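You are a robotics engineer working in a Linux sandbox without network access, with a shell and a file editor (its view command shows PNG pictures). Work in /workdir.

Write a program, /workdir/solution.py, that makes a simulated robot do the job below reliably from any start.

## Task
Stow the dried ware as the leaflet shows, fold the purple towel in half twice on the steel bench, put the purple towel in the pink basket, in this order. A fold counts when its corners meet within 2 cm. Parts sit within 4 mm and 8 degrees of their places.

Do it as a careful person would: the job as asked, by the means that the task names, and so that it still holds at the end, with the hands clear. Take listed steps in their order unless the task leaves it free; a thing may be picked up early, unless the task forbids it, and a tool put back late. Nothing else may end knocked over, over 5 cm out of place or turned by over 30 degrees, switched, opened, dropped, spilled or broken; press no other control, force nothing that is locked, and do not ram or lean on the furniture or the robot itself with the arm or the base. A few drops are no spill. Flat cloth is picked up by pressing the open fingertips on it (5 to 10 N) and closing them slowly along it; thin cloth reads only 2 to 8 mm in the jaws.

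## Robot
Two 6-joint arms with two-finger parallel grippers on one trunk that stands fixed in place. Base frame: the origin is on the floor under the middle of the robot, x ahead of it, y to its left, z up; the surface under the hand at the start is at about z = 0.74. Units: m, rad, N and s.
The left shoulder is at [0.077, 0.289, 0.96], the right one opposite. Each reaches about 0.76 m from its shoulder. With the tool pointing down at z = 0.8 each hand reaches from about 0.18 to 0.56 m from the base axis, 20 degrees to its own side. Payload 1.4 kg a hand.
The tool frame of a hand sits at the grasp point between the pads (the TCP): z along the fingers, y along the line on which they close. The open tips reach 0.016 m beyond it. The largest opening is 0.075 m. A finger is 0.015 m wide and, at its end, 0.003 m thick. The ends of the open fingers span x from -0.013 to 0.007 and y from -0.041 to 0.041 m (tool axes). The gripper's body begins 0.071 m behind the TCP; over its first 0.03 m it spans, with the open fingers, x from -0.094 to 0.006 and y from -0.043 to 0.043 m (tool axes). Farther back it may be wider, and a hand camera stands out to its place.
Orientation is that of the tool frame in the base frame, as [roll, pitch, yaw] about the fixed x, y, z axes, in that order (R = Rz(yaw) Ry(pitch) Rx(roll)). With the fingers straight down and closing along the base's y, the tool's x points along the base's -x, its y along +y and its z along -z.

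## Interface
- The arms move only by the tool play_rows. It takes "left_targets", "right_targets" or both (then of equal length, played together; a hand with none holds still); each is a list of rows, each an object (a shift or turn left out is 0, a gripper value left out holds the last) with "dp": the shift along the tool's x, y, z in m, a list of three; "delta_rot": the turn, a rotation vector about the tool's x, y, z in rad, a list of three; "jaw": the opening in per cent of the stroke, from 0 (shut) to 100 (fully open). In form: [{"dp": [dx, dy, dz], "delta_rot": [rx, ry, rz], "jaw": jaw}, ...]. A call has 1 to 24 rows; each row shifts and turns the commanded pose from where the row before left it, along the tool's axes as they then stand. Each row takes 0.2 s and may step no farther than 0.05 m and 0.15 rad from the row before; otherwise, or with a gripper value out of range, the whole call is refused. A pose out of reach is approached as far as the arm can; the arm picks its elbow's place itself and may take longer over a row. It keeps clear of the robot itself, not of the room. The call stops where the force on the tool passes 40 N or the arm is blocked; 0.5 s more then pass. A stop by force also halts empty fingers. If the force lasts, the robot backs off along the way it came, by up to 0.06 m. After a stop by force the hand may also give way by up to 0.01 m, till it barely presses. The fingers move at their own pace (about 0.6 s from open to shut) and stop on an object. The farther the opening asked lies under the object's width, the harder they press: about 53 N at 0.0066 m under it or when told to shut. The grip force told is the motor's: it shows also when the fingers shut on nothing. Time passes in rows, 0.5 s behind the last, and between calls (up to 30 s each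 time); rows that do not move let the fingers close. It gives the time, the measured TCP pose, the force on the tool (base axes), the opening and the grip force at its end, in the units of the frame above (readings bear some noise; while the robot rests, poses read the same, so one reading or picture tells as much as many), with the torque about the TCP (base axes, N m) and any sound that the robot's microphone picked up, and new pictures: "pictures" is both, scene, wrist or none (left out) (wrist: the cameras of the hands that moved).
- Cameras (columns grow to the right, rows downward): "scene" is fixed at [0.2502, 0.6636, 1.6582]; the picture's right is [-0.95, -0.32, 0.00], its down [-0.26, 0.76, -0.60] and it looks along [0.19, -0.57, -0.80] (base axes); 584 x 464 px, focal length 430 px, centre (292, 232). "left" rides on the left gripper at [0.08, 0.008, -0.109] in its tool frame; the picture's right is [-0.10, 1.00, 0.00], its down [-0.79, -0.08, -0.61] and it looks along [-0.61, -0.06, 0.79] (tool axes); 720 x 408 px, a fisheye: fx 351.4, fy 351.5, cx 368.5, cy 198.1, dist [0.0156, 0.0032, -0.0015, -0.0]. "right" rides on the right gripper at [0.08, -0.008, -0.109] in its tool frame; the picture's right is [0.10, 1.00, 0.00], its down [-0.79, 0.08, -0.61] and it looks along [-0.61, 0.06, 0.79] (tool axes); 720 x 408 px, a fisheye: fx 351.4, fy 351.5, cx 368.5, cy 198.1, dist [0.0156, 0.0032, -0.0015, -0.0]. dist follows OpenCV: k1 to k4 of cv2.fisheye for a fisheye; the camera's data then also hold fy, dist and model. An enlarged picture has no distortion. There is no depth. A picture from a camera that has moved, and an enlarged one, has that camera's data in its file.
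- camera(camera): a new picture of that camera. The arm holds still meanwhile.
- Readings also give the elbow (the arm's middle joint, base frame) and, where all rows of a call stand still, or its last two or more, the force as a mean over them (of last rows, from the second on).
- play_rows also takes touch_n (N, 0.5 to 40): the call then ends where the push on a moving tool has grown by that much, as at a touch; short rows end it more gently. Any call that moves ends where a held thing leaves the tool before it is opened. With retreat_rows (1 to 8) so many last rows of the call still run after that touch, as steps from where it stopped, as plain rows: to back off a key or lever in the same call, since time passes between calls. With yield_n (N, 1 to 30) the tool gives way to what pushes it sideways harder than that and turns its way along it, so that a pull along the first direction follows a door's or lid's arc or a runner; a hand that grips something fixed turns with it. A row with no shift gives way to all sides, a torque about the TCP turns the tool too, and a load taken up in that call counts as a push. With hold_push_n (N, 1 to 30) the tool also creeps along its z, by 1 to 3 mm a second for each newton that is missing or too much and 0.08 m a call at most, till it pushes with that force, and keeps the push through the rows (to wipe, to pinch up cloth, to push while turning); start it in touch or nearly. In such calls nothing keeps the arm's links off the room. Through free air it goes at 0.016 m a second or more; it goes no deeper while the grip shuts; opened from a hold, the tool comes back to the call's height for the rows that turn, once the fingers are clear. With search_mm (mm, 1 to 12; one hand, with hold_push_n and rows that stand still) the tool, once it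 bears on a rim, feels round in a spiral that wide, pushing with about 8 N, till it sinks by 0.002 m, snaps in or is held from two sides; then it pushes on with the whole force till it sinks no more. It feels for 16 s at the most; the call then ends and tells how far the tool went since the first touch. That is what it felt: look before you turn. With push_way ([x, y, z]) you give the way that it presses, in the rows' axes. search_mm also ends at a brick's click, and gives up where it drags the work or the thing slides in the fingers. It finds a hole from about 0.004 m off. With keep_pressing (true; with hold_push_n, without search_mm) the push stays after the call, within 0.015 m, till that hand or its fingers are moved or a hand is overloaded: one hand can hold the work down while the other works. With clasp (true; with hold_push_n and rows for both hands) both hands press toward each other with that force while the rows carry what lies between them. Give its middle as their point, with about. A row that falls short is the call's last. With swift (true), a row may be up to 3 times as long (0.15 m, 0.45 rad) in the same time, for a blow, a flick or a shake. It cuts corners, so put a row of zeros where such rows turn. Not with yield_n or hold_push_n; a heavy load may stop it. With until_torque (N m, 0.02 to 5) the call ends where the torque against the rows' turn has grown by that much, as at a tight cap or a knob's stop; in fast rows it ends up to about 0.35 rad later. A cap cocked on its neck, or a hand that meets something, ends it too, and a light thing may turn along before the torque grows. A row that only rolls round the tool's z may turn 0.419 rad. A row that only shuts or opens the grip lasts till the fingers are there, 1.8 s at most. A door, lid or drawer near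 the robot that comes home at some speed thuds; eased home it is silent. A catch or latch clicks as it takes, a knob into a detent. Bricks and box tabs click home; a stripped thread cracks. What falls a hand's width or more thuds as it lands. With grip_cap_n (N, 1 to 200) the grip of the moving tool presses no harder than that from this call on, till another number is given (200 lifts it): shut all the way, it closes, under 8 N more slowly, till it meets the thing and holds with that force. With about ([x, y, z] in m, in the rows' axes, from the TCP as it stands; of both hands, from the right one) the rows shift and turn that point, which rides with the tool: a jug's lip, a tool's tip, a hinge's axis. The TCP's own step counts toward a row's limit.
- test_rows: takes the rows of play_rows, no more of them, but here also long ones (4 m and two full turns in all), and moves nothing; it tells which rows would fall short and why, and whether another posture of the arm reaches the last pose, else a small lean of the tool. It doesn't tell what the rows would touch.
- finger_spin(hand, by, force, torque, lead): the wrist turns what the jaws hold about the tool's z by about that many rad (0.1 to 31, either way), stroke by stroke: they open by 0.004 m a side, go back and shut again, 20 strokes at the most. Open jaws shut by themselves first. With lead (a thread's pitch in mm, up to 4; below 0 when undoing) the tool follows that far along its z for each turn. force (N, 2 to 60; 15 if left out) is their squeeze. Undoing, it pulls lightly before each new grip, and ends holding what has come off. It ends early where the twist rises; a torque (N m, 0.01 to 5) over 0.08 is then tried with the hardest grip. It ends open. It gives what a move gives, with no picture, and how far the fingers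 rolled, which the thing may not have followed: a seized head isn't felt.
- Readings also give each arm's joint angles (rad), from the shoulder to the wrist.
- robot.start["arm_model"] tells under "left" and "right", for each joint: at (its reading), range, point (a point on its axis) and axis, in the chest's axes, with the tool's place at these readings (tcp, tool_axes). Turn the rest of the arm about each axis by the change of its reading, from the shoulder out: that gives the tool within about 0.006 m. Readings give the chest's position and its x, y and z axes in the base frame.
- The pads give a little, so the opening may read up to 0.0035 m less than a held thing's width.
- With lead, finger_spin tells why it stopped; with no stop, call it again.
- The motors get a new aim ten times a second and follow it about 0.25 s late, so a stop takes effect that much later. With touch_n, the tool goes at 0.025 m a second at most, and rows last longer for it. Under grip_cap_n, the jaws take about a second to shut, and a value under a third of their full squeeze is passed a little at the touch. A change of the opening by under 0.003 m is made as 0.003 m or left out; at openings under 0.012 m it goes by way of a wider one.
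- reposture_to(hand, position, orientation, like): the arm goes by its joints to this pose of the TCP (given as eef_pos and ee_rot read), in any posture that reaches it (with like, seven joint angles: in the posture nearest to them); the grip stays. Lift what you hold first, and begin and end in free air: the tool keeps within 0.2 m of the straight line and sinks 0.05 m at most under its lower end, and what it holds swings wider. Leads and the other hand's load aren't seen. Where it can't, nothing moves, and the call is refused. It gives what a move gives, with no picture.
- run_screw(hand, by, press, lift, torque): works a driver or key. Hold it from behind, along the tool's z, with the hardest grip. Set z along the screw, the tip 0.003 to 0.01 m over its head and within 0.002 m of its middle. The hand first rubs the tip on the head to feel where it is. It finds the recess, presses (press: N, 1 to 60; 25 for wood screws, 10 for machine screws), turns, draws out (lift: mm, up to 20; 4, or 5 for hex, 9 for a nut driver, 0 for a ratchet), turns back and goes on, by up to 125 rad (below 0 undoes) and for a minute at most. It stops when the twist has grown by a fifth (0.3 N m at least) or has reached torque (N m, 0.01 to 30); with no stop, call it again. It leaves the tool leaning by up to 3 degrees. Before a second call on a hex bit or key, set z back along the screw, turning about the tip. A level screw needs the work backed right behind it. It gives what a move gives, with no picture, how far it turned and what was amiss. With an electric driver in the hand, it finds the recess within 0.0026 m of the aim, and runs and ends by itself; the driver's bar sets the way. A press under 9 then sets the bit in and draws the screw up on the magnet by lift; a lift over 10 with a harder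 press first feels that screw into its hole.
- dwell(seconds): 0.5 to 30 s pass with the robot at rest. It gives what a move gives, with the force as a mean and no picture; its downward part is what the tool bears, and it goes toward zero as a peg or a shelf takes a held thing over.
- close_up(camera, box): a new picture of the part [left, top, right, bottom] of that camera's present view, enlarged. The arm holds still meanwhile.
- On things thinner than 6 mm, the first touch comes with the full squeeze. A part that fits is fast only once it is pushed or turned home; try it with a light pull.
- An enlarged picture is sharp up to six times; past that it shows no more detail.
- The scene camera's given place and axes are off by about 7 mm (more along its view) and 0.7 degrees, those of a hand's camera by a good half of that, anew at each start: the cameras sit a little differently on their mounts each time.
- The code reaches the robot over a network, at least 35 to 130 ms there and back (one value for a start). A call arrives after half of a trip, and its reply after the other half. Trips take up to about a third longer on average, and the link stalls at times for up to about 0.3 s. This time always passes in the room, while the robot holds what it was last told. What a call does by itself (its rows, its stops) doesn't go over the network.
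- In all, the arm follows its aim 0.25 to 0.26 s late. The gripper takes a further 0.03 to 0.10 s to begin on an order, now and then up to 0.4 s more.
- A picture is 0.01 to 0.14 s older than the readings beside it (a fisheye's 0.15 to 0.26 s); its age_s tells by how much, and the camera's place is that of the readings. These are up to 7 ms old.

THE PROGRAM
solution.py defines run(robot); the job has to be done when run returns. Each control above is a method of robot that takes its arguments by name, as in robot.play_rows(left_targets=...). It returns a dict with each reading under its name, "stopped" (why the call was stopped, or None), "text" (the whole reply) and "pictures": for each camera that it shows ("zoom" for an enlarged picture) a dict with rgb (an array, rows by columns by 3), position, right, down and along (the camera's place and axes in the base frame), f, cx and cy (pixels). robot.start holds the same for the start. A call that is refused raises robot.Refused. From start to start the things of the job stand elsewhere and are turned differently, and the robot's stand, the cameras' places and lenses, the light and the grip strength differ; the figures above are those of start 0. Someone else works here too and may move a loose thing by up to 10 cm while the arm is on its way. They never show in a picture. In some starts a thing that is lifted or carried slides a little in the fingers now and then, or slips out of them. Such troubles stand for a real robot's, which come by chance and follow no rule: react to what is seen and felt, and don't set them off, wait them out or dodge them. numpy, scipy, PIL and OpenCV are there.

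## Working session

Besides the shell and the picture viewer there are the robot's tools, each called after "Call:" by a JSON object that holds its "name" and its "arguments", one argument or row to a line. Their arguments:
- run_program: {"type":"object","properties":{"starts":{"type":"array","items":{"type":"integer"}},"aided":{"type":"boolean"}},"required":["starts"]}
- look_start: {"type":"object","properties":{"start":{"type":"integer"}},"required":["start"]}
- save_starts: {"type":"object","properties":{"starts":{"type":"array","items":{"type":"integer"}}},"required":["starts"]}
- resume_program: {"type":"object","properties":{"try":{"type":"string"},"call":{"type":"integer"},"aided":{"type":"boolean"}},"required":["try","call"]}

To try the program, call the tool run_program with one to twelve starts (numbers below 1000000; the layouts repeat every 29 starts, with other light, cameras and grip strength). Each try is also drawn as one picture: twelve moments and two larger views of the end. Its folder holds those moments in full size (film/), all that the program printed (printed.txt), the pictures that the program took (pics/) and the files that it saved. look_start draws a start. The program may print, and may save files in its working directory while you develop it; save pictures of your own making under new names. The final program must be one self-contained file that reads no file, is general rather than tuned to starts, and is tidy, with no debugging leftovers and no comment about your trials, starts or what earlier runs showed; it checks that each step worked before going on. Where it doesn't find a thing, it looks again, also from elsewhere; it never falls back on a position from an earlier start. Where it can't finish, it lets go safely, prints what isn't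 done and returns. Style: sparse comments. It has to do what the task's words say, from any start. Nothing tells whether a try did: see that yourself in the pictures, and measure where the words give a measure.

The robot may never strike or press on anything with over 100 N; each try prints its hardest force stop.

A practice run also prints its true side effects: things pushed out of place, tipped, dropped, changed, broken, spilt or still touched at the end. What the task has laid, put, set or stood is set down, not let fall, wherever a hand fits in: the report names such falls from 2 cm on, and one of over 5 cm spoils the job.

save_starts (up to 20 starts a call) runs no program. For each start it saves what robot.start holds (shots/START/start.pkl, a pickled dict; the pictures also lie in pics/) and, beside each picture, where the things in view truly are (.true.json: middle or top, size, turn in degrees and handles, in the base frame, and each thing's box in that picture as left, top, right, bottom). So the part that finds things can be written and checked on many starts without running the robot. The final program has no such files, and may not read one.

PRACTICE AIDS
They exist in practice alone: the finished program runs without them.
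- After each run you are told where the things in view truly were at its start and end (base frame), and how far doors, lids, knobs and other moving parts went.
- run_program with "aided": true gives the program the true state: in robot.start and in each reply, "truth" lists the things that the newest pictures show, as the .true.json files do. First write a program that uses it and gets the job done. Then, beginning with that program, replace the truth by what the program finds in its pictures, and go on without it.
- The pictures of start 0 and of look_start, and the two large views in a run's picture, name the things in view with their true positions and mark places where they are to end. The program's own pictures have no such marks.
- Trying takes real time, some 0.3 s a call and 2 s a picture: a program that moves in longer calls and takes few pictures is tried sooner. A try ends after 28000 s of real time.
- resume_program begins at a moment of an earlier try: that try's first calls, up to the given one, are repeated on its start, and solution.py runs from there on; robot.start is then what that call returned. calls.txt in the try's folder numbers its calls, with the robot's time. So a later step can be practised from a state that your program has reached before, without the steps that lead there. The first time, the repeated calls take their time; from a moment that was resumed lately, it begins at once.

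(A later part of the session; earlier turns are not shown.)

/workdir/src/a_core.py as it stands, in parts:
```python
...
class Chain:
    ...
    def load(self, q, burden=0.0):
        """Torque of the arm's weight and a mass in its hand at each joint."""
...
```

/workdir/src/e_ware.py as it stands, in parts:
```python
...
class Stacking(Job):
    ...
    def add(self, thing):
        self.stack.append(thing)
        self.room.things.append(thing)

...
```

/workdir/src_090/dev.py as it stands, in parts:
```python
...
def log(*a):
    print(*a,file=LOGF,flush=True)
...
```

```bash
cd /workdir && python3 - <<'E'
import pickle,glob
s,calls=pickle.load(open('runs/079_start122/tape.pkl','rb'))
for i in (101,102,103,104):
    n,k,r=calls[i]; print(i,n,r['time_s'],r['left_eef_pos'],r['left_ee_rot'],r['left_elbow'],r['left_joint angles'],r['right_eef_pos'],r['left_finger_gap'])
print([(t['name'],t['centre'],t['size']) for t in s.get('truth',[])])
import re
for f in sorted(glob.glob('runs/08[3-9]*/tape.pkl')+glob.glob('runs/090*/tape.pkl')):
    s,calls=pickle.load(open(f,'rb'))
    L=set()
    for n,k,r in calls:
        for l in r.get('text','').split('\n'):
            if not re.match(r'(time_s|left_|right_|chest|(left|right) joints allow|.*picture|stops so far|truth)',l): L.add(re.sub(r'[-\d.]+','#',l)[:110])
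    for l in L: 
        globals().setdefault('A',{}).setdefault(l,[]).append(f[5:17])
for l,v in A.items(): print(len(v),l,v[:3])
E
```

```text
101 play_rows 369.7 [0.5175, 0.097, 0.7879] [-3.075, 0.0, -2.365] [0.303, 0.217, 1.077] [0.33, 1.11, 0.0, 0.899, 1.072, 1.541, 1.108] [0.2699, -0.3303, 0.969] 0.0747
102 play_rows 370.9 [0.5155, 0.0963, 0.7832] [-3.063, -0.009, -2.367] [0.3018, 0.2181, 1.0799] [0.328, 1.101, 0.0, 0.939, 1.035, 1.529, 1.105] [0.2698, -0.3303, 0.969] 0.0744
103 play_rows 372.2 [0.489, 0.0968, 0.7618] [-3.136, -0.093, -2.39] [0.306, 0.215, 1.0701] [0.332, 1.143, 0.0, 0.96, 1.079, 1.487, 1.082] [0.2698, -0.3303, 0.969] 0.0747
104 play_rows 373.6 [0.4905, 0.0969, 0.7626] [-3.129, -0.089, -2.39] [0.3051, 0.2159, 1.0711] [0.33, 1.136, 0.0, 0.967, 1.068, 1.487, 1.082] [0.2697, -0.3303, 0.969] 0.0747Traceback (most recent call last):
  File "<stdin>", line 5, in <module>
KeyError: 'size'
```

```bash
cd /workdir && python3 - <<'E'
import pickle,glob,re
A={}
for f in sorted(glob.glob('runs/08[7-9]*/tape.pkl')+glob.glob('runs/090*/tape.pkl')):
    s,calls=pickle.load(open(f,'rb'))
    L=set()
    for n,k,r in calls:
        for l in r.get('text','').split('\n'):
            if not re.match(r'(time_s|left_|right_|chest|(left|right) joints allow|.*picture|stops so far|truth)',l): L.add(re.sub(r'[-\d.]+','#',l)[:150])
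    for l in L: A.setdefault(l,[]).append(f[5:17])
for l,v in A.items(): print(len(v),l,v[:3])
E
```

```text
36 taken ['087_start155', '087_start156', '087_start157']
3 stopped in row # (right hand): the held thing left the tool; the commanded pose is now the measured one ['087_start156', '087_start161', '087_start163']
9 stopped in row # (left hand): the held thing left the tool; the commanded pose is now the measured one ['087_start156', '087_start159', '087_start163']
3 the right forearm leant on something, up to # N ['090_start182', '090_start189', '090_start199']
3 stopped in row # (right hand): the arm was blocked (forearm on something outside); the commanded pose is now the measured one ['090_start182', '090_start189', '090_start199']
2 hardest press of base, trunk or arm so far: # N ['090_start189', '090_start199']
1 left hand out of reach, approached as far as the arm can: row # (row #: joint # at its end (# is at the shoulder); short by # m and # rad) ['090_start200']
```

```bash
cd /workdir && grep -n -E "in hand|near|open|back|measure|nudge" runs/090_start191/log.txt | sed -n 1,200p | grep -v "in hand  \[" | tail -32 | cut -c1-200; echo; sed -n 22,50p runs/090_start199/log.txt | cut -c1-200
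```

```text
96:   in hand yawerr 1.0 [0.77] [ 0.2 -0.  -0.5] [-0.2 -0.1  0. ] tilt 1.1 0.003
97:   in hand yawerr 0.3 [0.77] [ 0.   0.  -0.3] [-0.1  0.1 -0. ] tilt 0.4 0.0028
98:   near  [ 0.5  0.2 57.5] [-1.4 -1.  -2.1] B(0 1 45|0,0) B(0 -1 59|0,0)
99:   open  [ 1.2 -0.2 58.8] [ 4.2  3.1 -0.1] B(0 1 45|0,0) B(0 1 54|0,0)
100:   back  away [0.81 0.58] [ 3.7  3.  -0.2] B(0 1 45|0,0) B(0 1 54|0,0)
101:   measure b 0.69 [0.8 2. ] z 53.2 tilt 0.5 B(0 1 36|0,0) B(0 1 45|0,0) B(0 1 54|0,0) sb
106:   in hand yawerr 8.7 [0.75] [-1.2  0.5 -0.9] [ 1.5 -0.  -0.5] tilt 1.5 0.0044
107:   in hand yawerr 9.4 [0.76] [-0.1  0.1 -0.1] [ 0.  -0.1  0.2] tilt 0.8 0.0044
108:   in hand yawerr 8.8 [0.77] [ 0.  -0.  -0.1] [0. 0. 0.] tilt 0.4 0.0044
109:   near  [ 1.1  0.7 67.3] [ 2.4 -0.1 -0.1] B(0 1 54|0,0) B(-1 0 69|0,9)
110:   open  [ 0.7 -0.2 67.3] [ 3.4 -1.3  0.5] B(0 1 53|0,0) B(0 0 66|1,9)
111:   back  away [ 0.87 -0.48] [ 3.3 -1.9 -0.2] B(0 1 53|0,0) B(0 0 66|1,9)
112:   measure b 0.70 [0.6 1.1] z 65.4 tilt 1.7 B(0 1 45|0,0) B(0 1 53|0,0) B(0 0 66|1,9) ts
113:   measure b 0.71 [0.2 1.1] z 65.3 tilt 1.4 B(0 1 45|0,0) B(0 1 53|0,0) B(0 0 66|1,9) ts
133:   open [0.4 1.1 2.5] [ 2.1  1.3 -0.2] (47 -137 155|3,75)
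158:   open [ 0.6 -0.5  2.3] [ 3.   0.6 -1.1] (42 -137 155|3,73) (50 -216 155|2,76)
185:   open [0.3 0.  3. ] [ 2.   0.1 -1.6] (42 -137 155|3,73) (43 -218 155|4,73) (42 -298 155|-4,74)
209: 718.3 see 355 -129 1 | 327 -34 1 | 218 2 2 | 260 -246 5 open 0.45 top 54 gap 0.0 0.0
215: 729.9   pressed 355 -131 1 | 329 -33 1 | 185 3 2 | 260 -245 5 open 0.46 top 53 gap 75.0 0.0
218: 741.3 see 416 -10 1 | 385 79 1 | 240 130 2 | 319 -124 5 open 0.48 top 53 gap 0.0 0.0
225: 755.2 pinched 415 -12 1 | 386 79 1 | 259 125 2 | 331 -111 3 open 0.45 top 53 gap 2.8 2.8
232: 786.9   pressed 410 -103 2 | 395 173 7 | 369 168 13 | 377 -103 4 open 0.51 top 31 gap 2.6 2.6
233: 790.5   opened 408 -99 3 | 390 177 5 | 391 173 15 | 400 -102 16 open 0.51 top 30 gap 44.8 44.6
234: 797.6 see 408 -99 2 | 392 176 7 | 392 170 25 | 403 -102 11 open 0.51 top 31 gap 0.0 0.0
241: 813.8   pressed 408 -99 2 | 392 176 7 | 392 170 25 | 403 -102 11 open 0.51 top 31 gap 75.0 0.0
244: 823.8 see 394 -110 2 | 395 164 15 | 397 156 21 | 389 -113 11 open 0.53 top 31 gap 0.0 0.0
257: 857.5   carried 401 184 8 | 395 -17 106 | 400 -38 103 | 398 178 5 open 0.41 top 111 gap 3.2 0.0
263: 865.1   carried 400 183 7 | 394 187 13 | 399 182 25 | 397 177 5 open 0.26 top 29 gap 3.2 0.0
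265: 875.1 see 401 181 7 | 398 184 9 | 400 179 25 | 397 176 5 open 0.26 top 28 gap 0.0 0.0
272: 891.7   pressed 402 182 7 | 399 185 9 | 401 179 25 | 398 176 5 open 0.26 top 31 gap 74.8 0.0
275: 900.7 see 401 167 21 | 399 168 25 | 402 160 29 | 398 163 16 open 0.25 top 34 gap 0.0 0.0
291: 943.4   carried 565 339 38 | 567 339 42 | 575 343 42 | 567 335 32 open 0.24 top 44 gap 6.6 0.0

   moved 0.8 tilt 0.3
   moved 1.9 tilt 0.6
   miss [-0.1  0.3  0.3]
   in hand yawerr 0.2 [0.3] [-1.1  1.3 -0.7] [ 3.4 -0.9 -1.8] tilt 3.6 0.0085
   in hand yawerr 0.2 [0.26] [0.5 0.8 0. ] [-0.   3.2 -0.3] tilt 2.9 0.0082
   in hand yawerr 1.8 [0.23] [-1.1 -0.3 -0.7] [-0.2  0.9  1.1] tilt 0.6 0.0082
   near  [ 8.   0.9 16.9] [0.3 2.1 4.3] L(1 1 8|1,0) S(6 1 16|1,2)
   open  [ 5.9  2.6 15.7] [3.7 3.6 3.1] L(-1 1 11|4,0) S(6 1 19|4,2)
   back  away [0.98 0.17] [1. 0. 0.] L(-1 0 9|2,2) S(2 -1 14|2,2)
   measure s 0.25 [ 2.1 -0.7] z 12.0 tilt 0.5 L(0 0 8|0,0) S(2 -2 12|0,0) ts
   measure s 0.27 [ 2.2 -0.2] z 11.3 tilt 0.3 L(0 0 8|0,0) S(2 -2 12|0,0) bs
   measure l 0.27 [-0.7  1.4] z 8.3 tilt 0.6 L(0 0 8|0,0) S(2 -2 12|0,0) bs
   nudge right [ 1.   -0.06  0.  ] x0.0 40.0
   nudged [1.6 1.2 4. ] [-3.  -3.5 -0.4] L(0 0 8|0,0) S(-2 -2 12|0,0)
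   measure s 0.28 [-1.1 -1. ] z 11.1 tilt 0.6 L(0 0 8|0,0) S(-2 -2 12|0,0) bs
   measure l 0.24 [-0.6  1.5] z 7.5 tilt 0.7 L(0 0 8|0,0) S(-2 -2 12|0,0) bs
plan bowl left (np.float64(258.75), -1, -36) 178.2
   moved 0.5 tilt 0.2
   moved 2.1 tilt 0.2
   miss [-1.3 -1.7  0. ]
   in hand yawerr 3.6 [0.77] [ 1.3 -1.6 -1.3] [-1.5 -2.1  0.7] tilt 2.2 0.0034
   in hand yawerr 3.5 [0.8] [ 0.  -0.2 -0.1] [-0.2  0.1 -0.1] tilt 0.9 0.0034
   in hand yawerr 2.9 [0.8] [ 0.1 -0.2 -0.2] [ 0.1 -0.   0. ] tilt 0.4 0.0034
   near  [ 0.  -0.1 19.8] [-0.5  0.2 -1.7] S(-2 -2 12|0,0) B(1 2 23|0,4)
   open  [ 1.1 -2.2 19.7] [ 4.1 -2.   0.4] S(-2 -2 12|0,0) B(1 2 17|0,4)
   back  away [ 1.   -0.04] [ 4.6 -2.3 -1.1] S(-2 -2 12|0,0) B(1 2 17|0,4)
   measure b 0.70 [0.6 0.9] z 14.5 tilt 0.3 L(0 0 8|0,0) S(-2 -2 12|0,0) B(1 2 17|0,4) bts
plan bowl left (np.float64(258.75), -1, -36) 208.1
   moved 0.4 tilt 0.1
```

```bash
cd /workdir && python3 - <<'E'
import glob,re,numpy as np
ideal=np.array([15.5,25.1,34.7,44.3,53.9,63.5])
n=0
for f in sorted(glob.glob('runs/08[3-9]*/log.txt')+glob.glob('runs/090*/log.txt')):
    m=re.search(r'DONE1 (.*)',open(f).read())
    if not m: continue
    B=np.array([[float(x) for x in b] for b in re.findall(r'B\((\S+) (\S+) (\S+)\|(\S+?),(\S+?)\)',m.group(1))])
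    if len(B)!=6: print(f,'?');continue
    n+=1
    e=np.linalg.norm(np.c_[B[:,:2],B[:,2]-ideal],axis=1)
    if e.max()>3.2 or np.abs(B[:,4]).max()>5: print(f[5:17],e.round(1),B[:,2]-ideal,B[:,4])
print(n)
E
grep -h "in hand yawerr" runs/08[5-9]*/log.txt runs/090*/log.txt | awk '{y=$4<0?-$4:$4; g=$NF; if (g<0.006 && g>0.001) {b=int(y); n[b]++; s[b]+=g; s2[b]+=g*g}} END {for (b=0;b<12;b++) if (n[b]) printf "%d n=%d gap %.2f +- %.2f\n", b, n[b], 1e3*s[b]/n[b], 1e3*sqrt(s2[b]/n[b]-(s[b]/n[b])^2)}'
```

```text
083_start136 [0.5 0.9 2.3 2.7 4.2 4.5] [0.5 0.9 2.3 2.7 4.1 4.5] [-3. -2.  2. -2.  2.  2.]
083_start140 [2.5 2.2 3.9 2.6 2.3 2.5] [1.5 0.9 3.3 1.7 1.1 1.5] [-4. -4.  2.  2.  2.  2.]
083_start141 [4.5 4.6 5.6 4.8 4.9 4.7] [0.5 0.9 3.3 1.7 2.1 1.5] [ 2.  2. -6. -6. -6. -6.]
085_start144 [2.5 2.8 3.  2.8 3.1 2.7] [1.5 1.9 2.3 1.7 2.1 1.5] [4. 4. 3. 7. 6. 6.]
085_start147 [1.5 0.9 1.3 2.9 4.2 3.6] [1.5 0.9 1.3 2.7 4.1 3.5] [2. 2. 0. 4. 1. 0.]
087_start156 [2.3 2.4 2.3 2.3 2.4 2.3] [ 0.5  0.9  0.3  0.7 -0.9 -0.5] [-11. -11. -10. -10. -10. -10.]
087_start160 [3.  3.1 3.  3.1 3.3 3.2] [ 0.5  0.9  0.3  0.7 -0.9 -0.5] [-1. -1. -0. -0. -2. -1.]
087_start161 [3.6 3.7 3.6 3.7 3.7 3.6] [ 0.5  0.9  0.3  0.7 -0.9 -0.5] [1. 0. 1. 2. 2. 2.]
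087_start163 [0.5 1.9 2.3 1.7 3.1 3.5] [0.5 1.9 2.3 1.7 3.1 3.5] [ 2. -2. -2. -2.  6.  7.]
088_start167 [1.8 1.3 1.  1.2 1.5 3.6] [1.5 0.9 0.3 0.7 1.1 3.5] [ 2.  2.  2.  3. -2.  2.]
088_start168 [2.5 2.2 2.4 2.1 2.  3.4] [1.5 0.9 1.3 0.7 0.1 1.5] [0. 0. 1. 1. 1. 4.]
088_start170 [2.9 3.4 3.6 3.3 4.2 6.2] [0.5 1.9 2.3 1.7 3.1 5.5] [ 0. -4. -4. -4.  2. -2.]
088_start172 [0.5 1.3 1.  1.2 2.5 3.6] [0.5 0.9 0.3 0.7 2.1 3.5] [ 0.  1.  0.  0. -7. -2.]
088_start173 [6.  5.9 5.8 5.4 5.5 5.4] [ 1.5  0.9  0.3  0.7 -0.9 -0.5] [2. 2. 1. 2. 2. 2.]
088_start174 [1.5 1.7 1.9 1.6 3.1 7.8] [0.5 0.9 1.3 0.7 3.1 7.5] [ -4.  -4.  -5.  -5.   4. -10.]
088_start175 [3.2 3.3 3.2 3.7 3.7 3.6] [ 0.5  0.9  0.3  0.7 -0.9 -0.5] [-2. -2. -2. -2. -2. -2.]
090_start191 [1.8 1.3 1.6 1.2 1.3 2.5] [ 1.5  0.9  1.3  0.7 -0.9  2.5] [-1.  0.  0.  0.  0.  9.]
090_start199 [2.3 2.9 2.6 2.8 3.1 3.4] [0.5 1.9 1.3 1.7 2.1 2.5] [ 6.  2.  2.  2. -2. -2.]
58
0 n=381 gap 3.29 +- 0.68
1 n=241 gap 3.38 +- 0.62
2 n=132 gap 3.46 +- 0.59
3 n=63 gap 3.43 +- 0.62
4 n=28 gap 3.41 +- 0.69
5 n=12 gap 3.48 +- 0.49
6 n=1 gap 2.90 +- 0.00
7 n=5 gap 3.64 +- 0.44
8 n=3 gap 4.07 +- 0.47
9 n=6 gap 3.42 +- 0.46
```

```bash
cd /workdir; python3 - <<'E'
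import json,glob
t=json.load(open(sorted(glob.glob('/workdir/start0/pics/*.true.json')+glob.glob('/workdir/shots/*/pics/*.true.json'))[0]))
print(json.dumps(t)[:2500])
E
```

```text
{"time_s": 0.0, "things": [{"name": "ware stand", "centre": [0.595, -0.131, 0.881], "size": [0.445, 0.196, 0.283], "yaw": -90.0, "tilt": 0, "foot_top_z": [0.74, 1.023], "box": [78, 195, 411, 473]}, {"name": "large nesting basin", "centre": [0.422, -0.582, 0.773], "size": [0.184, 0.184, 0.058], "yaw": -90.0, "tilt": 0, "foot_top_z": [0.744, 0.802], "box": [-22, 182, 51, 266]}, {"name": "small nesting basin", "centre": [0.265, -0.445, 0.77], "size": [0.156, 0.156, 0.052], "yaw": -90.0, "tilt": 0, "foot_top_z": [0.744, 0.796], "box": [-39, 60, 47, 184]}, {"name": "blue-rimmed rice bowl", "centre": [0.35, 0.26, 0.771], "size": [0.122, 0.122, 0.053], "yaw": -90.0, "tilt": 0, "foot_top_z": [0.744, 0.797], "box": [491, 2, 626, 147]}, {"name": "blue-rimmed rice bowl", "centre": [0.239, 0.361, 0.771], "size": [0.122, 0.122, 0.053], "yaw": -90.0, "tilt": 0, "foot_top_z": [0.744, 0.797], "box": [560, -135, 734, 63]}, {"name": "blue-rimmed rice bowl", "centre": [0.239, 0.159, 0.771], "size": [0.122, 0.122, 0.053], "yaw": -90.0, "tilt": 0, "foot_top_z": [0.744, 0.797], "box": [361, -123, 538, 44]}, {"name": "blue-rimmed rice bowl", "centre": [0.461, 0.361, 0.771], "size": [0.122, 0.122, 0.053], "yaw": -90.0, "tilt": 0, "foot_top_z": [0.744, 0.797], "box": [575, 115, 667, 213]}, {"name": "blue-rimmed rice bowl", "centre": [0.461, 0.159, 0.771], "size": [0.122, 0.122, 0.053], "yaw": -90.0, "tilt": 0, "foot_top_z": [0.744, 0.797], "box": [399, 135, 516, 236]}, {"name": "blue-rimmed rice bowl", "centre": [0.24, -0.618, 0.771], "size": [0.122, 0.122, 0.053], "yaw": -90.0, "tilt": 0, "foot_top_z": [0.744, 0.797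], "box": [-39, 113, -16, 177]}, {"name": "short ladle", "centre": [0.579, -0.52, 0.753], "size": [0.252, 0.073, 0.079], "yaw": -90.0, "tilt": 20, "foot_top_z": [0.672, 0.833], "box": [52, 253, 126, 289]}, {"name": "short ladle", "centre": [0.635, -0.56, 0.753], "size": [0.252, 0.073, 0.079], "yaw": 90.0, "tilt": 20, "foot_top_z": [0.672, 0.833], "box": [49, 270, 136, 315]}, {"name": "short ladle", "centre": [0.691, -0.52, 0.753], "size": [0.252, 0.073, 0.079], "yaw": -90.0, "tilt": 20, "foot_top_z": [0.672, 0.833], "box": [82, 289, 157, 324]}, {"name": "purple towel", "centre": [0.312, -0.138, 0.755], "corners": [[0.228, -0.046, 0.742], [0.27, -0.294, 0.745], [0.334, -0.242, 0.743], [0.377, -0.057, 0.755]], "top_z": 0.794, "own_corners": [[0.365, -0.178, 0.741], [0.337, -0.082, 0.741], [0.228, -0.046, 0.742], [0.27, -0.294, 0.745]], "lies_open": 0.45, "box": [62, -37,
```

```bash
cd /workdir && cat > t100.py <<'E'
import glob,re,numpy as np,collections
rows=[]
for f in sorted(glob.glob('runs/08[3-9]*/log.txt')+glob.glob('runs/090*/log.txt')):
    L=open(f).read().split('DONE1')[0]
    for blk in re.split(r'(?=^plan )',L,flags=re.M):
        m=re.match(r'plan bowl (\w+) \((?:np.float64\()?([\d.]+)\)?, (-?\d), (-?\d+)\)',blk)
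        ye=re.findall(r'in hand yawerr (\S+) \[.*?\] \[(.*?)\] \[(.*?)\] tilt (\S+) (\S+)',blk)
        def last(tag):
            l=re.search(r'^   %s .*'%tag,blk,flags=re.M)
            if not l: return None
            b=re.findall(r'([BSL])\((\S+) (\S+) (\S+)\|(\S+?),(\S+?)\)',l.group(0))
            return b
        n,o,b=last('near'),last('open'),last('measure')
        if not(m and len(ye)>=3 and n and o and b) or len(n)<2 or len(b)<2: continue
        miss=[float(x) for x in re.search(r'miss \[(.*?)\]',blk).group(1).split()]
        x0=[float(x) for x in ye[0][1].split()]+[float(x) for x in ye[0][2].split()]
        rows.append((f[5:17],m.group(1),float(m.group(2)),int(m.group(3)),int(m.group(4)),float(ye[0][0]),float(ye[-1][0]),float(ye[-1][4])*1e3,float(n[-1][5]),float(b[-1][5]),float(b[-2][5]),float(b[-1][3])-float(b[-2][3]),b[-2][0],miss,x0))
G=collections.defaultdict(list)
for r in rows: G[r[1],r[3],r[4]].append(r[5:10])
print('arm side lean: n, yawerr first,last, gap, yaw near, yaw final')
for k in sorted(G):
    a=np.array(G[k]); print(k,len(a),a.mean(0).round(1),a.std(0).round(1))
rel=np.array([(abs((r[9]-r[10]+11.25)%22.5-11.25),r[11]) for r in rows if r[12]=='B'])
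for d in range(12):
    s=rel[(rel[:,0]>=d-.5)&(rel[:,0]<d+.5),1]
    if len(s): print(d,len(s),s.mean().round(1))
for r in rows:
    if abs(r[9])>=5: print(r)
import pickle; pickle.dump(rows,open('v/yaw.pkl','wb'))
E
python3 t100.py
```

```text
arm side lean: n, yawerr first,last, gap, yaw near, yaw final
('left', -1, -36) 15 [ 1.7  0.8  3.   0.7 -0.2] [2.2 2.4 0.5 2.7 3.8]
('left', -1, -24) 3 [-1.  -0.8  3.4 -1.   0. ] [0.7 0.6 0.5 0.8 0. ]
('left', -1, 0) 165 [-0.6 -0.7  3.4 -0.7 -0.3] [1.3 1.6 0.7 1.6 1.9]
('left', 1, -36) 11 [0.  0.4 3.7 0.  0.1] [3.8 3.9 0.4 3.8 4. ]
('left', 1, -24) 4 [ 1.1  3.4  3.4  3.8 -0.8] [1.4 1.7 0.3 1.8 6.1]
('left', 1, 0) 96 [1.1 1.3 3.4 1.3 0.7] [1.7 1.9 0.6 2.  2.3]
('right', -1, -36) 1 [3.2 3.3 4.1 4.  4. ] [0. 0. 0. 0. 0.]
('right', -1, -24) 1 [4.2 4.  2.7 4.  4. ] [0. 0. 0. 0. 0.]
('right', -1, 0) 11 [-0.7 -0.7  3.  -1.  -0.7] [1.3 1.4 0.5 1.4 1.5]
('right', 1, -45) 5 [-1.6 -1.5  4.1 -1.2  2. ] [0.8 0.7 0.2 1.  2.2]
('right', 1, -36) 10 [-2.1 -1.9  3.8 -1.7 -1.8] [2.6 2.6 0.5 2.6 3.2]
('right', 1, -24) 2 [-3.2 -3.   4.  -3.  -3.5] [2.2 3.  0.2 3.  2.5]
('right', 1, 0) 28 [1.7 2.2 3.3 2.1 1.3] [1.5 2.  0.5 2.  2.2]
0 155 9.3
1 71 9.5
2 27 9.9
3 8 10.5
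4 10 11.0
5 8 10.9
6 6 11.0
7 3 11.7
8 2 11.5
9 2 13.5
10 1 11.0
('083_start135', 'right', 30.0, 1, 0, 5.0, 5.1, 4.1000000000000005, 5.0, 5.0, -2.0, 12.0, 'B', [0.7, -0.4, 0.2], [0.7, -1.0, -0.5, 1.7, 1.5, -1.8])
('083_start138', 'left', 80.0, 1, 0, -0.3, 0.5, 2.6, -0.0, 6.0, -0.0, 5.0, 'S', [-0.6, 0.1, 1.4], [-0.8, -0.1, -1.2, 1.9, -0.6, -1.0])
('083_start138', 'left', 260.0, -1, 0, 0.0, 2.1, 2.7, 2.0, 6.0, 6.0, 10.0, 'B', [-0.3, -0.2, 0.2], [-0.5, -0.5, -1.3, -1.5, -0.5, 0.4])
('083_start141', 'left', 310.0, -1, -36, 3.9, 3.8, 2.8, 4.0, 6.0, 5.0, 9.0, 'B', [0.7, -0.3, 0.5], [3.0, 0.5, -1.2, -2.8, -1.9, -1.0])
('083_start141', 'left', 160.0, 1, -36, -1.2, -2.3, 3.6, -3.0, -5.0, 2.0, 12.0, 'B', [0.2, -0.4, 0.1], [2.7, 0.5, -1.0, 2.8, -1.3, 2.9])
('083_start141', 'left', 250.0, -1, -36, -1.4, -2.5, 4.0, -4.0, -6.0, -5.0, 10.0, 'B', [-2.5, 0.1, 0.1], [0.2, -0.5, 0.0, -2.6, -0.8, -0.3])
('083_start141', 'left', 280.0, -1, -36, -3.2, -3.0, 2.6, -3.0, -5.0, -4.0, 10.0, 'B', [-0.3, -0.1, 0.7], [2.3, -0.8, -1.1, -2.6, -1.1, -0.4])
('083_start141', 'right', 0.0, 1, -24, -5.5, -6.0, 3.8, -6.0, -6.0, -6.0, 9.0, 'B', [0.5, 0.1, 0.9], [2.9, -0.2, -0.5, 2.5, -0.4, 0.3])
('085_start147', 'left', 40.0, 1, 0, 4.3, 4.4, 2.4, 4.0, 6.0, 0.0, 10.0, 'B', [-0.5, 1.0, -0.1], [-1.1, 1.7, 2.4, 0.7, 1.8, -1.9])
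('087_start156', 'left', 60.0, 1, -24, 3.3, 3.3, 3.4, 4.0, -11.0, 10.0, 11.0, 'B', [2.6, -0.3, 1.7], [-0.7, -0.5, -1.7, 3.7, -1.3, 0.4])
('087_start156', 'right', 20.0, 1, -36, -9.6, -9.3, 3.1, -9.0, -10.0, -10.0, 10.0, 'B', [0.4, 0.1, 0.9], [2.9, 0.3, -0.0, 3.1, -0.3, 1.9])
('087_start163', 'left', 140.0, -1, 0, -4.0, -5.4, 2.7, -5.0, -5.0, 0.0, 11.0, 'B', [0.3, -0.6, 0.6], [-1.0, -1.1, 0.6, -1.5, 1.1, 1.2])
('087_start163', 'right', 40.0, 1, 0, 4.1, 6.7, 2.9, 6.0, 6.0, -2.0, 11.0, 'B', [-0.0, -0.2, 0.4], [-3.8, -0.4, -0.6, 1.7, 0.6, -0.2])
('087_start163', 'left', 150.0, 1, -36, 8.9, 9.3, 3.4, 9.0, 7.0, 6.0, 10.0, 'B', [-0.6, -0.4, 0.2], [2.5, -0.1, -0.6, 3.0, -0.9, 2.0])
('088_start170', 'left', 160.0, 1, -36, 7.0, 7.5, 4.0, 6.0, 8.0, 2.0, 5.0, 'S', [-0.1, 0.2, 0.1], [1.4, 0.3, 0.6, 3.3, -0.6, 0.8])
('088_start170', 'left', 60.0, 1, -36, -0.7, -1.1, 4.0, -1.0, -5.0, -4.0, 9.0, 'B', [-0.1, -0.5, -0.4], [1.5, -0.2, 0.1, 2.5, -0.4, 0.3])
('088_start172', 'left', 270.0, -1, 0, -0.9, -5.0, 3.5, -5.0, -5.0, 2.0, 11.0, 'B', [-0.2, -0.6, -0.2], [-1.1, -0.7, -1.7, -1.4, 0.0, 1.4])
('088_start174', 'right', 20.0, 1, 0, 3.9, 7.0, 3.1, 7.0, 7.0, -3.0, 11.0, 'B', [0.6, -0.3, 1.9], [-2.4, 0.2, -0.1, 1.2, 1.7, 0.2])
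('088_start174', 'left', 40.0, 1, 0, -4.2, -4.9, 4.3, -5.0, -10.0, 4.0, 14.0, 'B', [0.3, 0.3, -0.5], [-0.8, 0.9, -0.0, 2.0, 1.0, -0.9])
('090_start191', 'left', 101.25, 1, 0, 8.7, 8.8, 4.4, 9.0, 9.0, 0.0, 13.0, 'B', [1.0, 0.8, 0.7], [-1.2, 0.5, -0.9, 1.5, -0.0, -0.5])
('090_start195', 'left', 168.75, -1, 0, -4.6, -4.5, 3.5, -6.0, -6.0, 0.0, 5.0, 'S', [0.4, -0.1, 0.7], [-0.1, -0.7, 0.2, -2.7, 2.5, -0.2])
('090_start198', 'left', 168.75, -1, 0, -4.9, -4.5, 3.4, -4.0, -6.0, 1.0, 5.0, 'S', [0.4, 0.4, 0.3], [-1.8, 0.1, -0.4, -2.0, 1.7, -0.7])
```

```bash
cd /workdir && cat > t101.py <<'E'
import pickle,glob,re,numpy as np
for f in sorted(glob.glob('runs/08[3-9]*/tape.pkl')+glob.glob('runs/090*/tape.pkl')):
    s,calls=pickle.load(open(f,'rb'))
    seen={}
    ev=[]
    known=[]
    for n,k,r in calls:
        if r.get('time_s',0)>480: break
        for t in r.get('truth',[]):
            if 'bowl' in t['name'] and abs(t['centre'][2]-.771)<.003 and t['tilt']<3:
                key=None
                for j,(c,y) in enumerate(known):
                    if np.hypot(c[0]-t['centre'][0],c[1]-t['centre'][1])<.012: key=j
                if key is None:
                    known.append((t['centre'],t['yaw']))
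                    if len(known)>6: ev.append((r.get('time_s'),t['centre'][:2],t['yaw']))
    if ev: print(f[5:17],ev[:4])
E
python3 t101.py; sed -n 100,106p runs/090_start191/log.txt | cut -c1-200
```

```text
083_start135 [(455.3, [0.284, -0.555], -86.0)]
083_start136 [(230.8, [0.465, 0.134], -89.0)]
083_start137 [(417.9, [0.346, 0.3], -88.0)]
083_start141 [(347.7, [0.334, 0.203], -92.0), (348.7, [0.354, 0.222], -92.0), (404.0, [0.323, 0.31], -96.0)]
084_start125 [(49.3, [0.511, 0.18], -90.0)]
084_start134 [(58.4, [0.37, 0.127], -90.0)]
084_start136 [(114.2, [0.265, 0.256], -87.0)]
087_start156 [(208.7, [0.51, 0.204], -86.0), (425.1, [0.401, -0.421], -30.0)]
087_start163 [(207.7, [0.38, 0.119], -92.0), (333.4, [0.413, 0.292], -78.0)]
088_start168 [(310.8, [0.368, 0.14], -24.0)]
088_start169 [(225.7, [0.449, 0.266], -87.0)]
088_start172 [(222.2, [0.455, 0.188], -92.0)]
088_start174 [(347.7, [0.3, 0.169], -74.0)]
088_start177 [(380.5, [0.34, 0.214], -85.0)]
090_start191 [(192.3, [0.444, 0.204], -82.0)]
090_start193 [(357.0, [0.305, -0.548], -90.0)]
090_start200 [(243.8, [0.434, 0.211], -88.0)]
   back  away [0.81 0.58] [ 3.7  3.  -0.2] B(0 1 45|0,0) B(0 1 54|0,0)
   measure b 0.69 [0.8 2. ] z 53.2 tilt 0.5 B(0 1 36|0,0) B(0 1 45|0,0) B(0 1 54|0,0) sb
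plan bowl left (np.float64(101.25), 1, 0) 369.2
   moved 0.5 tilt 0.5
   moved 2.6 tilt 0.2
   miss [1.  0.8 0.7]
   in hand yawerr 8.7 [0.75] [-1.2  0.5 -0.9] [ 1.5 -0.  -0.5] tilt 1.5 0.0044
```

```bash
cd /workdir && for r in 090_start191 090_start200 088_start177 088_start174; do echo == $r; sed -n '1,/DONE1/p' runs/$r/log.txt | grep -n -E "^plan|AGAIN|found|STOP|moved (1[0-9]|[2-9][0-9])" | cut -c1-150; done; python3 - <<'E'
import pickle
s,calls=pickle.load(open('/workdir/runs/090_start191/tape.pkl','rb'))
for n,k,r in calls:
    if 180<r.get('time_s',0)<200: print(n,r['time_s'],r['left_eef_pos'],r['left_finger_gap'],[(t['centre'],t['yaw']) for t in r.get('truth',[]) if 'bowl' in t['name'] and t['centre'][0]>.4 and t['centre'][1]>.1])
E
```

```text
== 090_start191
5:plan large basin right (np.float64(70.0), 1, 0) 54.8
6:   moved 39.8 tilt 0.9
7:plan large basin right (np.float64(80.0), 1, 0) 62.8
18:plan small basin right (np.float64(60.0), 1, 0) 94.2
39:plan bowl left (np.float64(101.25), 1, 0) 176.0
44:   STOP play_rows stopped in row 8 (left hand): the held thing left the tool; the commanded pose is now the measured one
45:   AGAIN stopped in row 8 (left hand): the held thing left the tool; the commanded pose is now the measured one
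46:   found [0.4338 0.2019 0.7438] 0.5894266004510391
47:plan bowl left (np.float64(258.75), -1, 0) 198.3
58:plan bowl left (np.float64(213.75), -1, 0) 226.7
69:plan bowl left (np.float64(33.75), 1, 0) 257.4
80:plan bowl left (np.float64(303.75), -1, 0) 291.0
91:plan bowl right (np.float64(11.25), 1, 0) 328.6
102:plan bowl left (np.float64(101.25), 1, 0) 369.2
== 090_start200
5:plan large basin right (np.float64(80.0), 1, 0) 56.4
20:plan small basin right (np.float64(70.0), 1, 0) 120.3
41:plan bowl left (np.float64(168.75), -1, 0) 205.4
52:plan bowl left (np.float64(168.75), -1, 0) 239.2
53:   moved 60.0 tilt 1.2
54:plan bowl left (np.float64(236.25), -1, 0) 243.8
65:plan bowl left (np.float64(213.75), -1, 0) 275.1
76:plan bowl left (np.float64(33.75), 1, 0) 306.5
87:plan bowl left (np.float64(281.25), -1, 0) 344.1
98:plan bowl right (np.float64(123.75), -1, 0) 384.2
== 088_start177
5:plan large basin right (90, 1, 0) 60.9
11:   AGAIN it is not in the hand
13:   found [ 0.6138 -0.0216  0.7511] 3.8148656440386257
14:plan large basin right (130, 1, -36) 112.2
15:   moved 39.7 tilt 12.5
16:plan large basin right (180, 1, -12) 117.5
17:   moved 44.2 tilt 3.4
18:plan large basin right (130, 1, -36) 121.8
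33:plan small basin right (80, 1, 0) 173.5
50:plan bowl left (100, 1, 0) 245.3
62:plan bowl left (170, -1, 0) 277.7
77:plan bowl left (200, -1, 0) 339.6
88:plan bowl left (30, 1, 0) 374.8
89:   moved 50.9 tilt 0.5
90:plan bowl left (50, 1, 0) 380.5
101:plan bowl left (260, -1, 0) 411.4
112:plan bowl right (0, 1, -45) 453.0
== 088_start174
5:plan large basin right (70, 1, 0) 61.3
17:plan small basin right (50, 1, 0) 106.7
42:plan bowl left (90, 1, 0) 222.6
54:plan bowl left (260, -1, 0) 260.7
65:plan bowl left (200, -1, 0) 296.7
76:plan bowl left (20, 1, 0) 328.5
81:   STOP play_rows stopped in row 5 (left hand): the held thing left the tool; the commanded pose is now the measured one
82:   AGAIN stopped in row 5 (left hand): the held thing left the tool; the commanded pose is now the measured one
83:   found [0.2971 0.1699 0.7406] 0.7360377528096193
84:plan bowl left (300, -1, 0) 354.3
102:plan bowl right (20, 1, 0) 437.4
113:plan bowl left (40, 1, 0) 485.3
play_rows 180.5 [0.4424, 0.2833, 0.8583] 0.032 [([0.461, 0.411, 0.771], -90.0), ([0.461, 0.209, 0.771], -90.0)]
play_rows 182.9 [0.4445, 0.2764, 0.8176] 0.032 [([0.461, 0.411, 0.771], -90.0), ([0.461, 0.209, 0.771], -90.0)]
play_rows 184.0 [0.4445, 0.2728, 0.8177] 0.032 [([0.461, 0.411, 0.771], -90.0), ([0.461, 0.209, 0.771], -90.0)]
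play_rows 185.4 [0.446, 0.2659, 0.7999] 0.032 [([0.461, 0.411, 0.771], -90.0), ([0.461, 0.209, 0.771], -90.0)]
play_rows 186.6 [0.4459, 0.2643, 0.7995] 0.012 [([0.461, 0.411, 0.771], -90.0), ([0.461, 0.209, 0.771], -90.0)]
play_rows 187.4 [0.4454, 0.2654, 0.7986] 0.0028 [([0.461, 0.411, 0.771], -90.0), ([0.461, 0.207, 0.773], -90.0)]
play_rows 189.0 [0.4469, 0.2661, 0.8114] 0.0026 [([0.461, 0.411, 0.771], -90.0), ([0.462, 0.207, 0.783], -90.0)]
play_rows 191.3 [0.4489, 0.1629, 0.894] 0.0 [([0.461, 0.411, 0.771], -90.0), ([0.446, 0.204, 0.772], -82.0)]
play_rows 192.3 [0.4488, 0.1627, 0.894] 0.012 [([0.461, 0.411, 0.771], -90.0), ([0.444, 0.204, 0.771], -82.0)]
play_rows 193.7 [0.4406, 0.1736, 0.9299] 0.012 [([0.461, 0.411, 0.771], -90.0), ([0.444, 0.204, 0.771], -82.0)]
play_rows 195.1 [0.4414, 0.1751, 0.9691] 0.012 [([0.461, 0.411, 0.771], -90.0), ([0.444, 0.204, 0.771], -82.0)]
play_rows 198.3 [0.4209, 0.1663, 0.922] 0.075 [([0.461, 0.411, 0.771], -90.0), ([0.444, 0.204, 0.771], -82.0)]
```

```bash
cd /workdir && python3 strip.py && wc -l solution.py && cp solution.py final_091.py; grep -n "log(\|truth\|pickle\|open(" solution.py | head
```

```text
undefined set() unused set() 2472 lines, longest 140
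2471 solution.py
533:    r, g, b = np.moveaxis(np.log(cv2.GaussianBlur(rgb, (0, 0), 1).astype(np.float32) + 4), -1, 0)
657:            level = np.log(self.image + 15) * self.grain / 8
1536:    return np.log(sample(view.image, u[seen]) + 15).mean(1).std() if seen.mean() > 0.5 else 0.0
```

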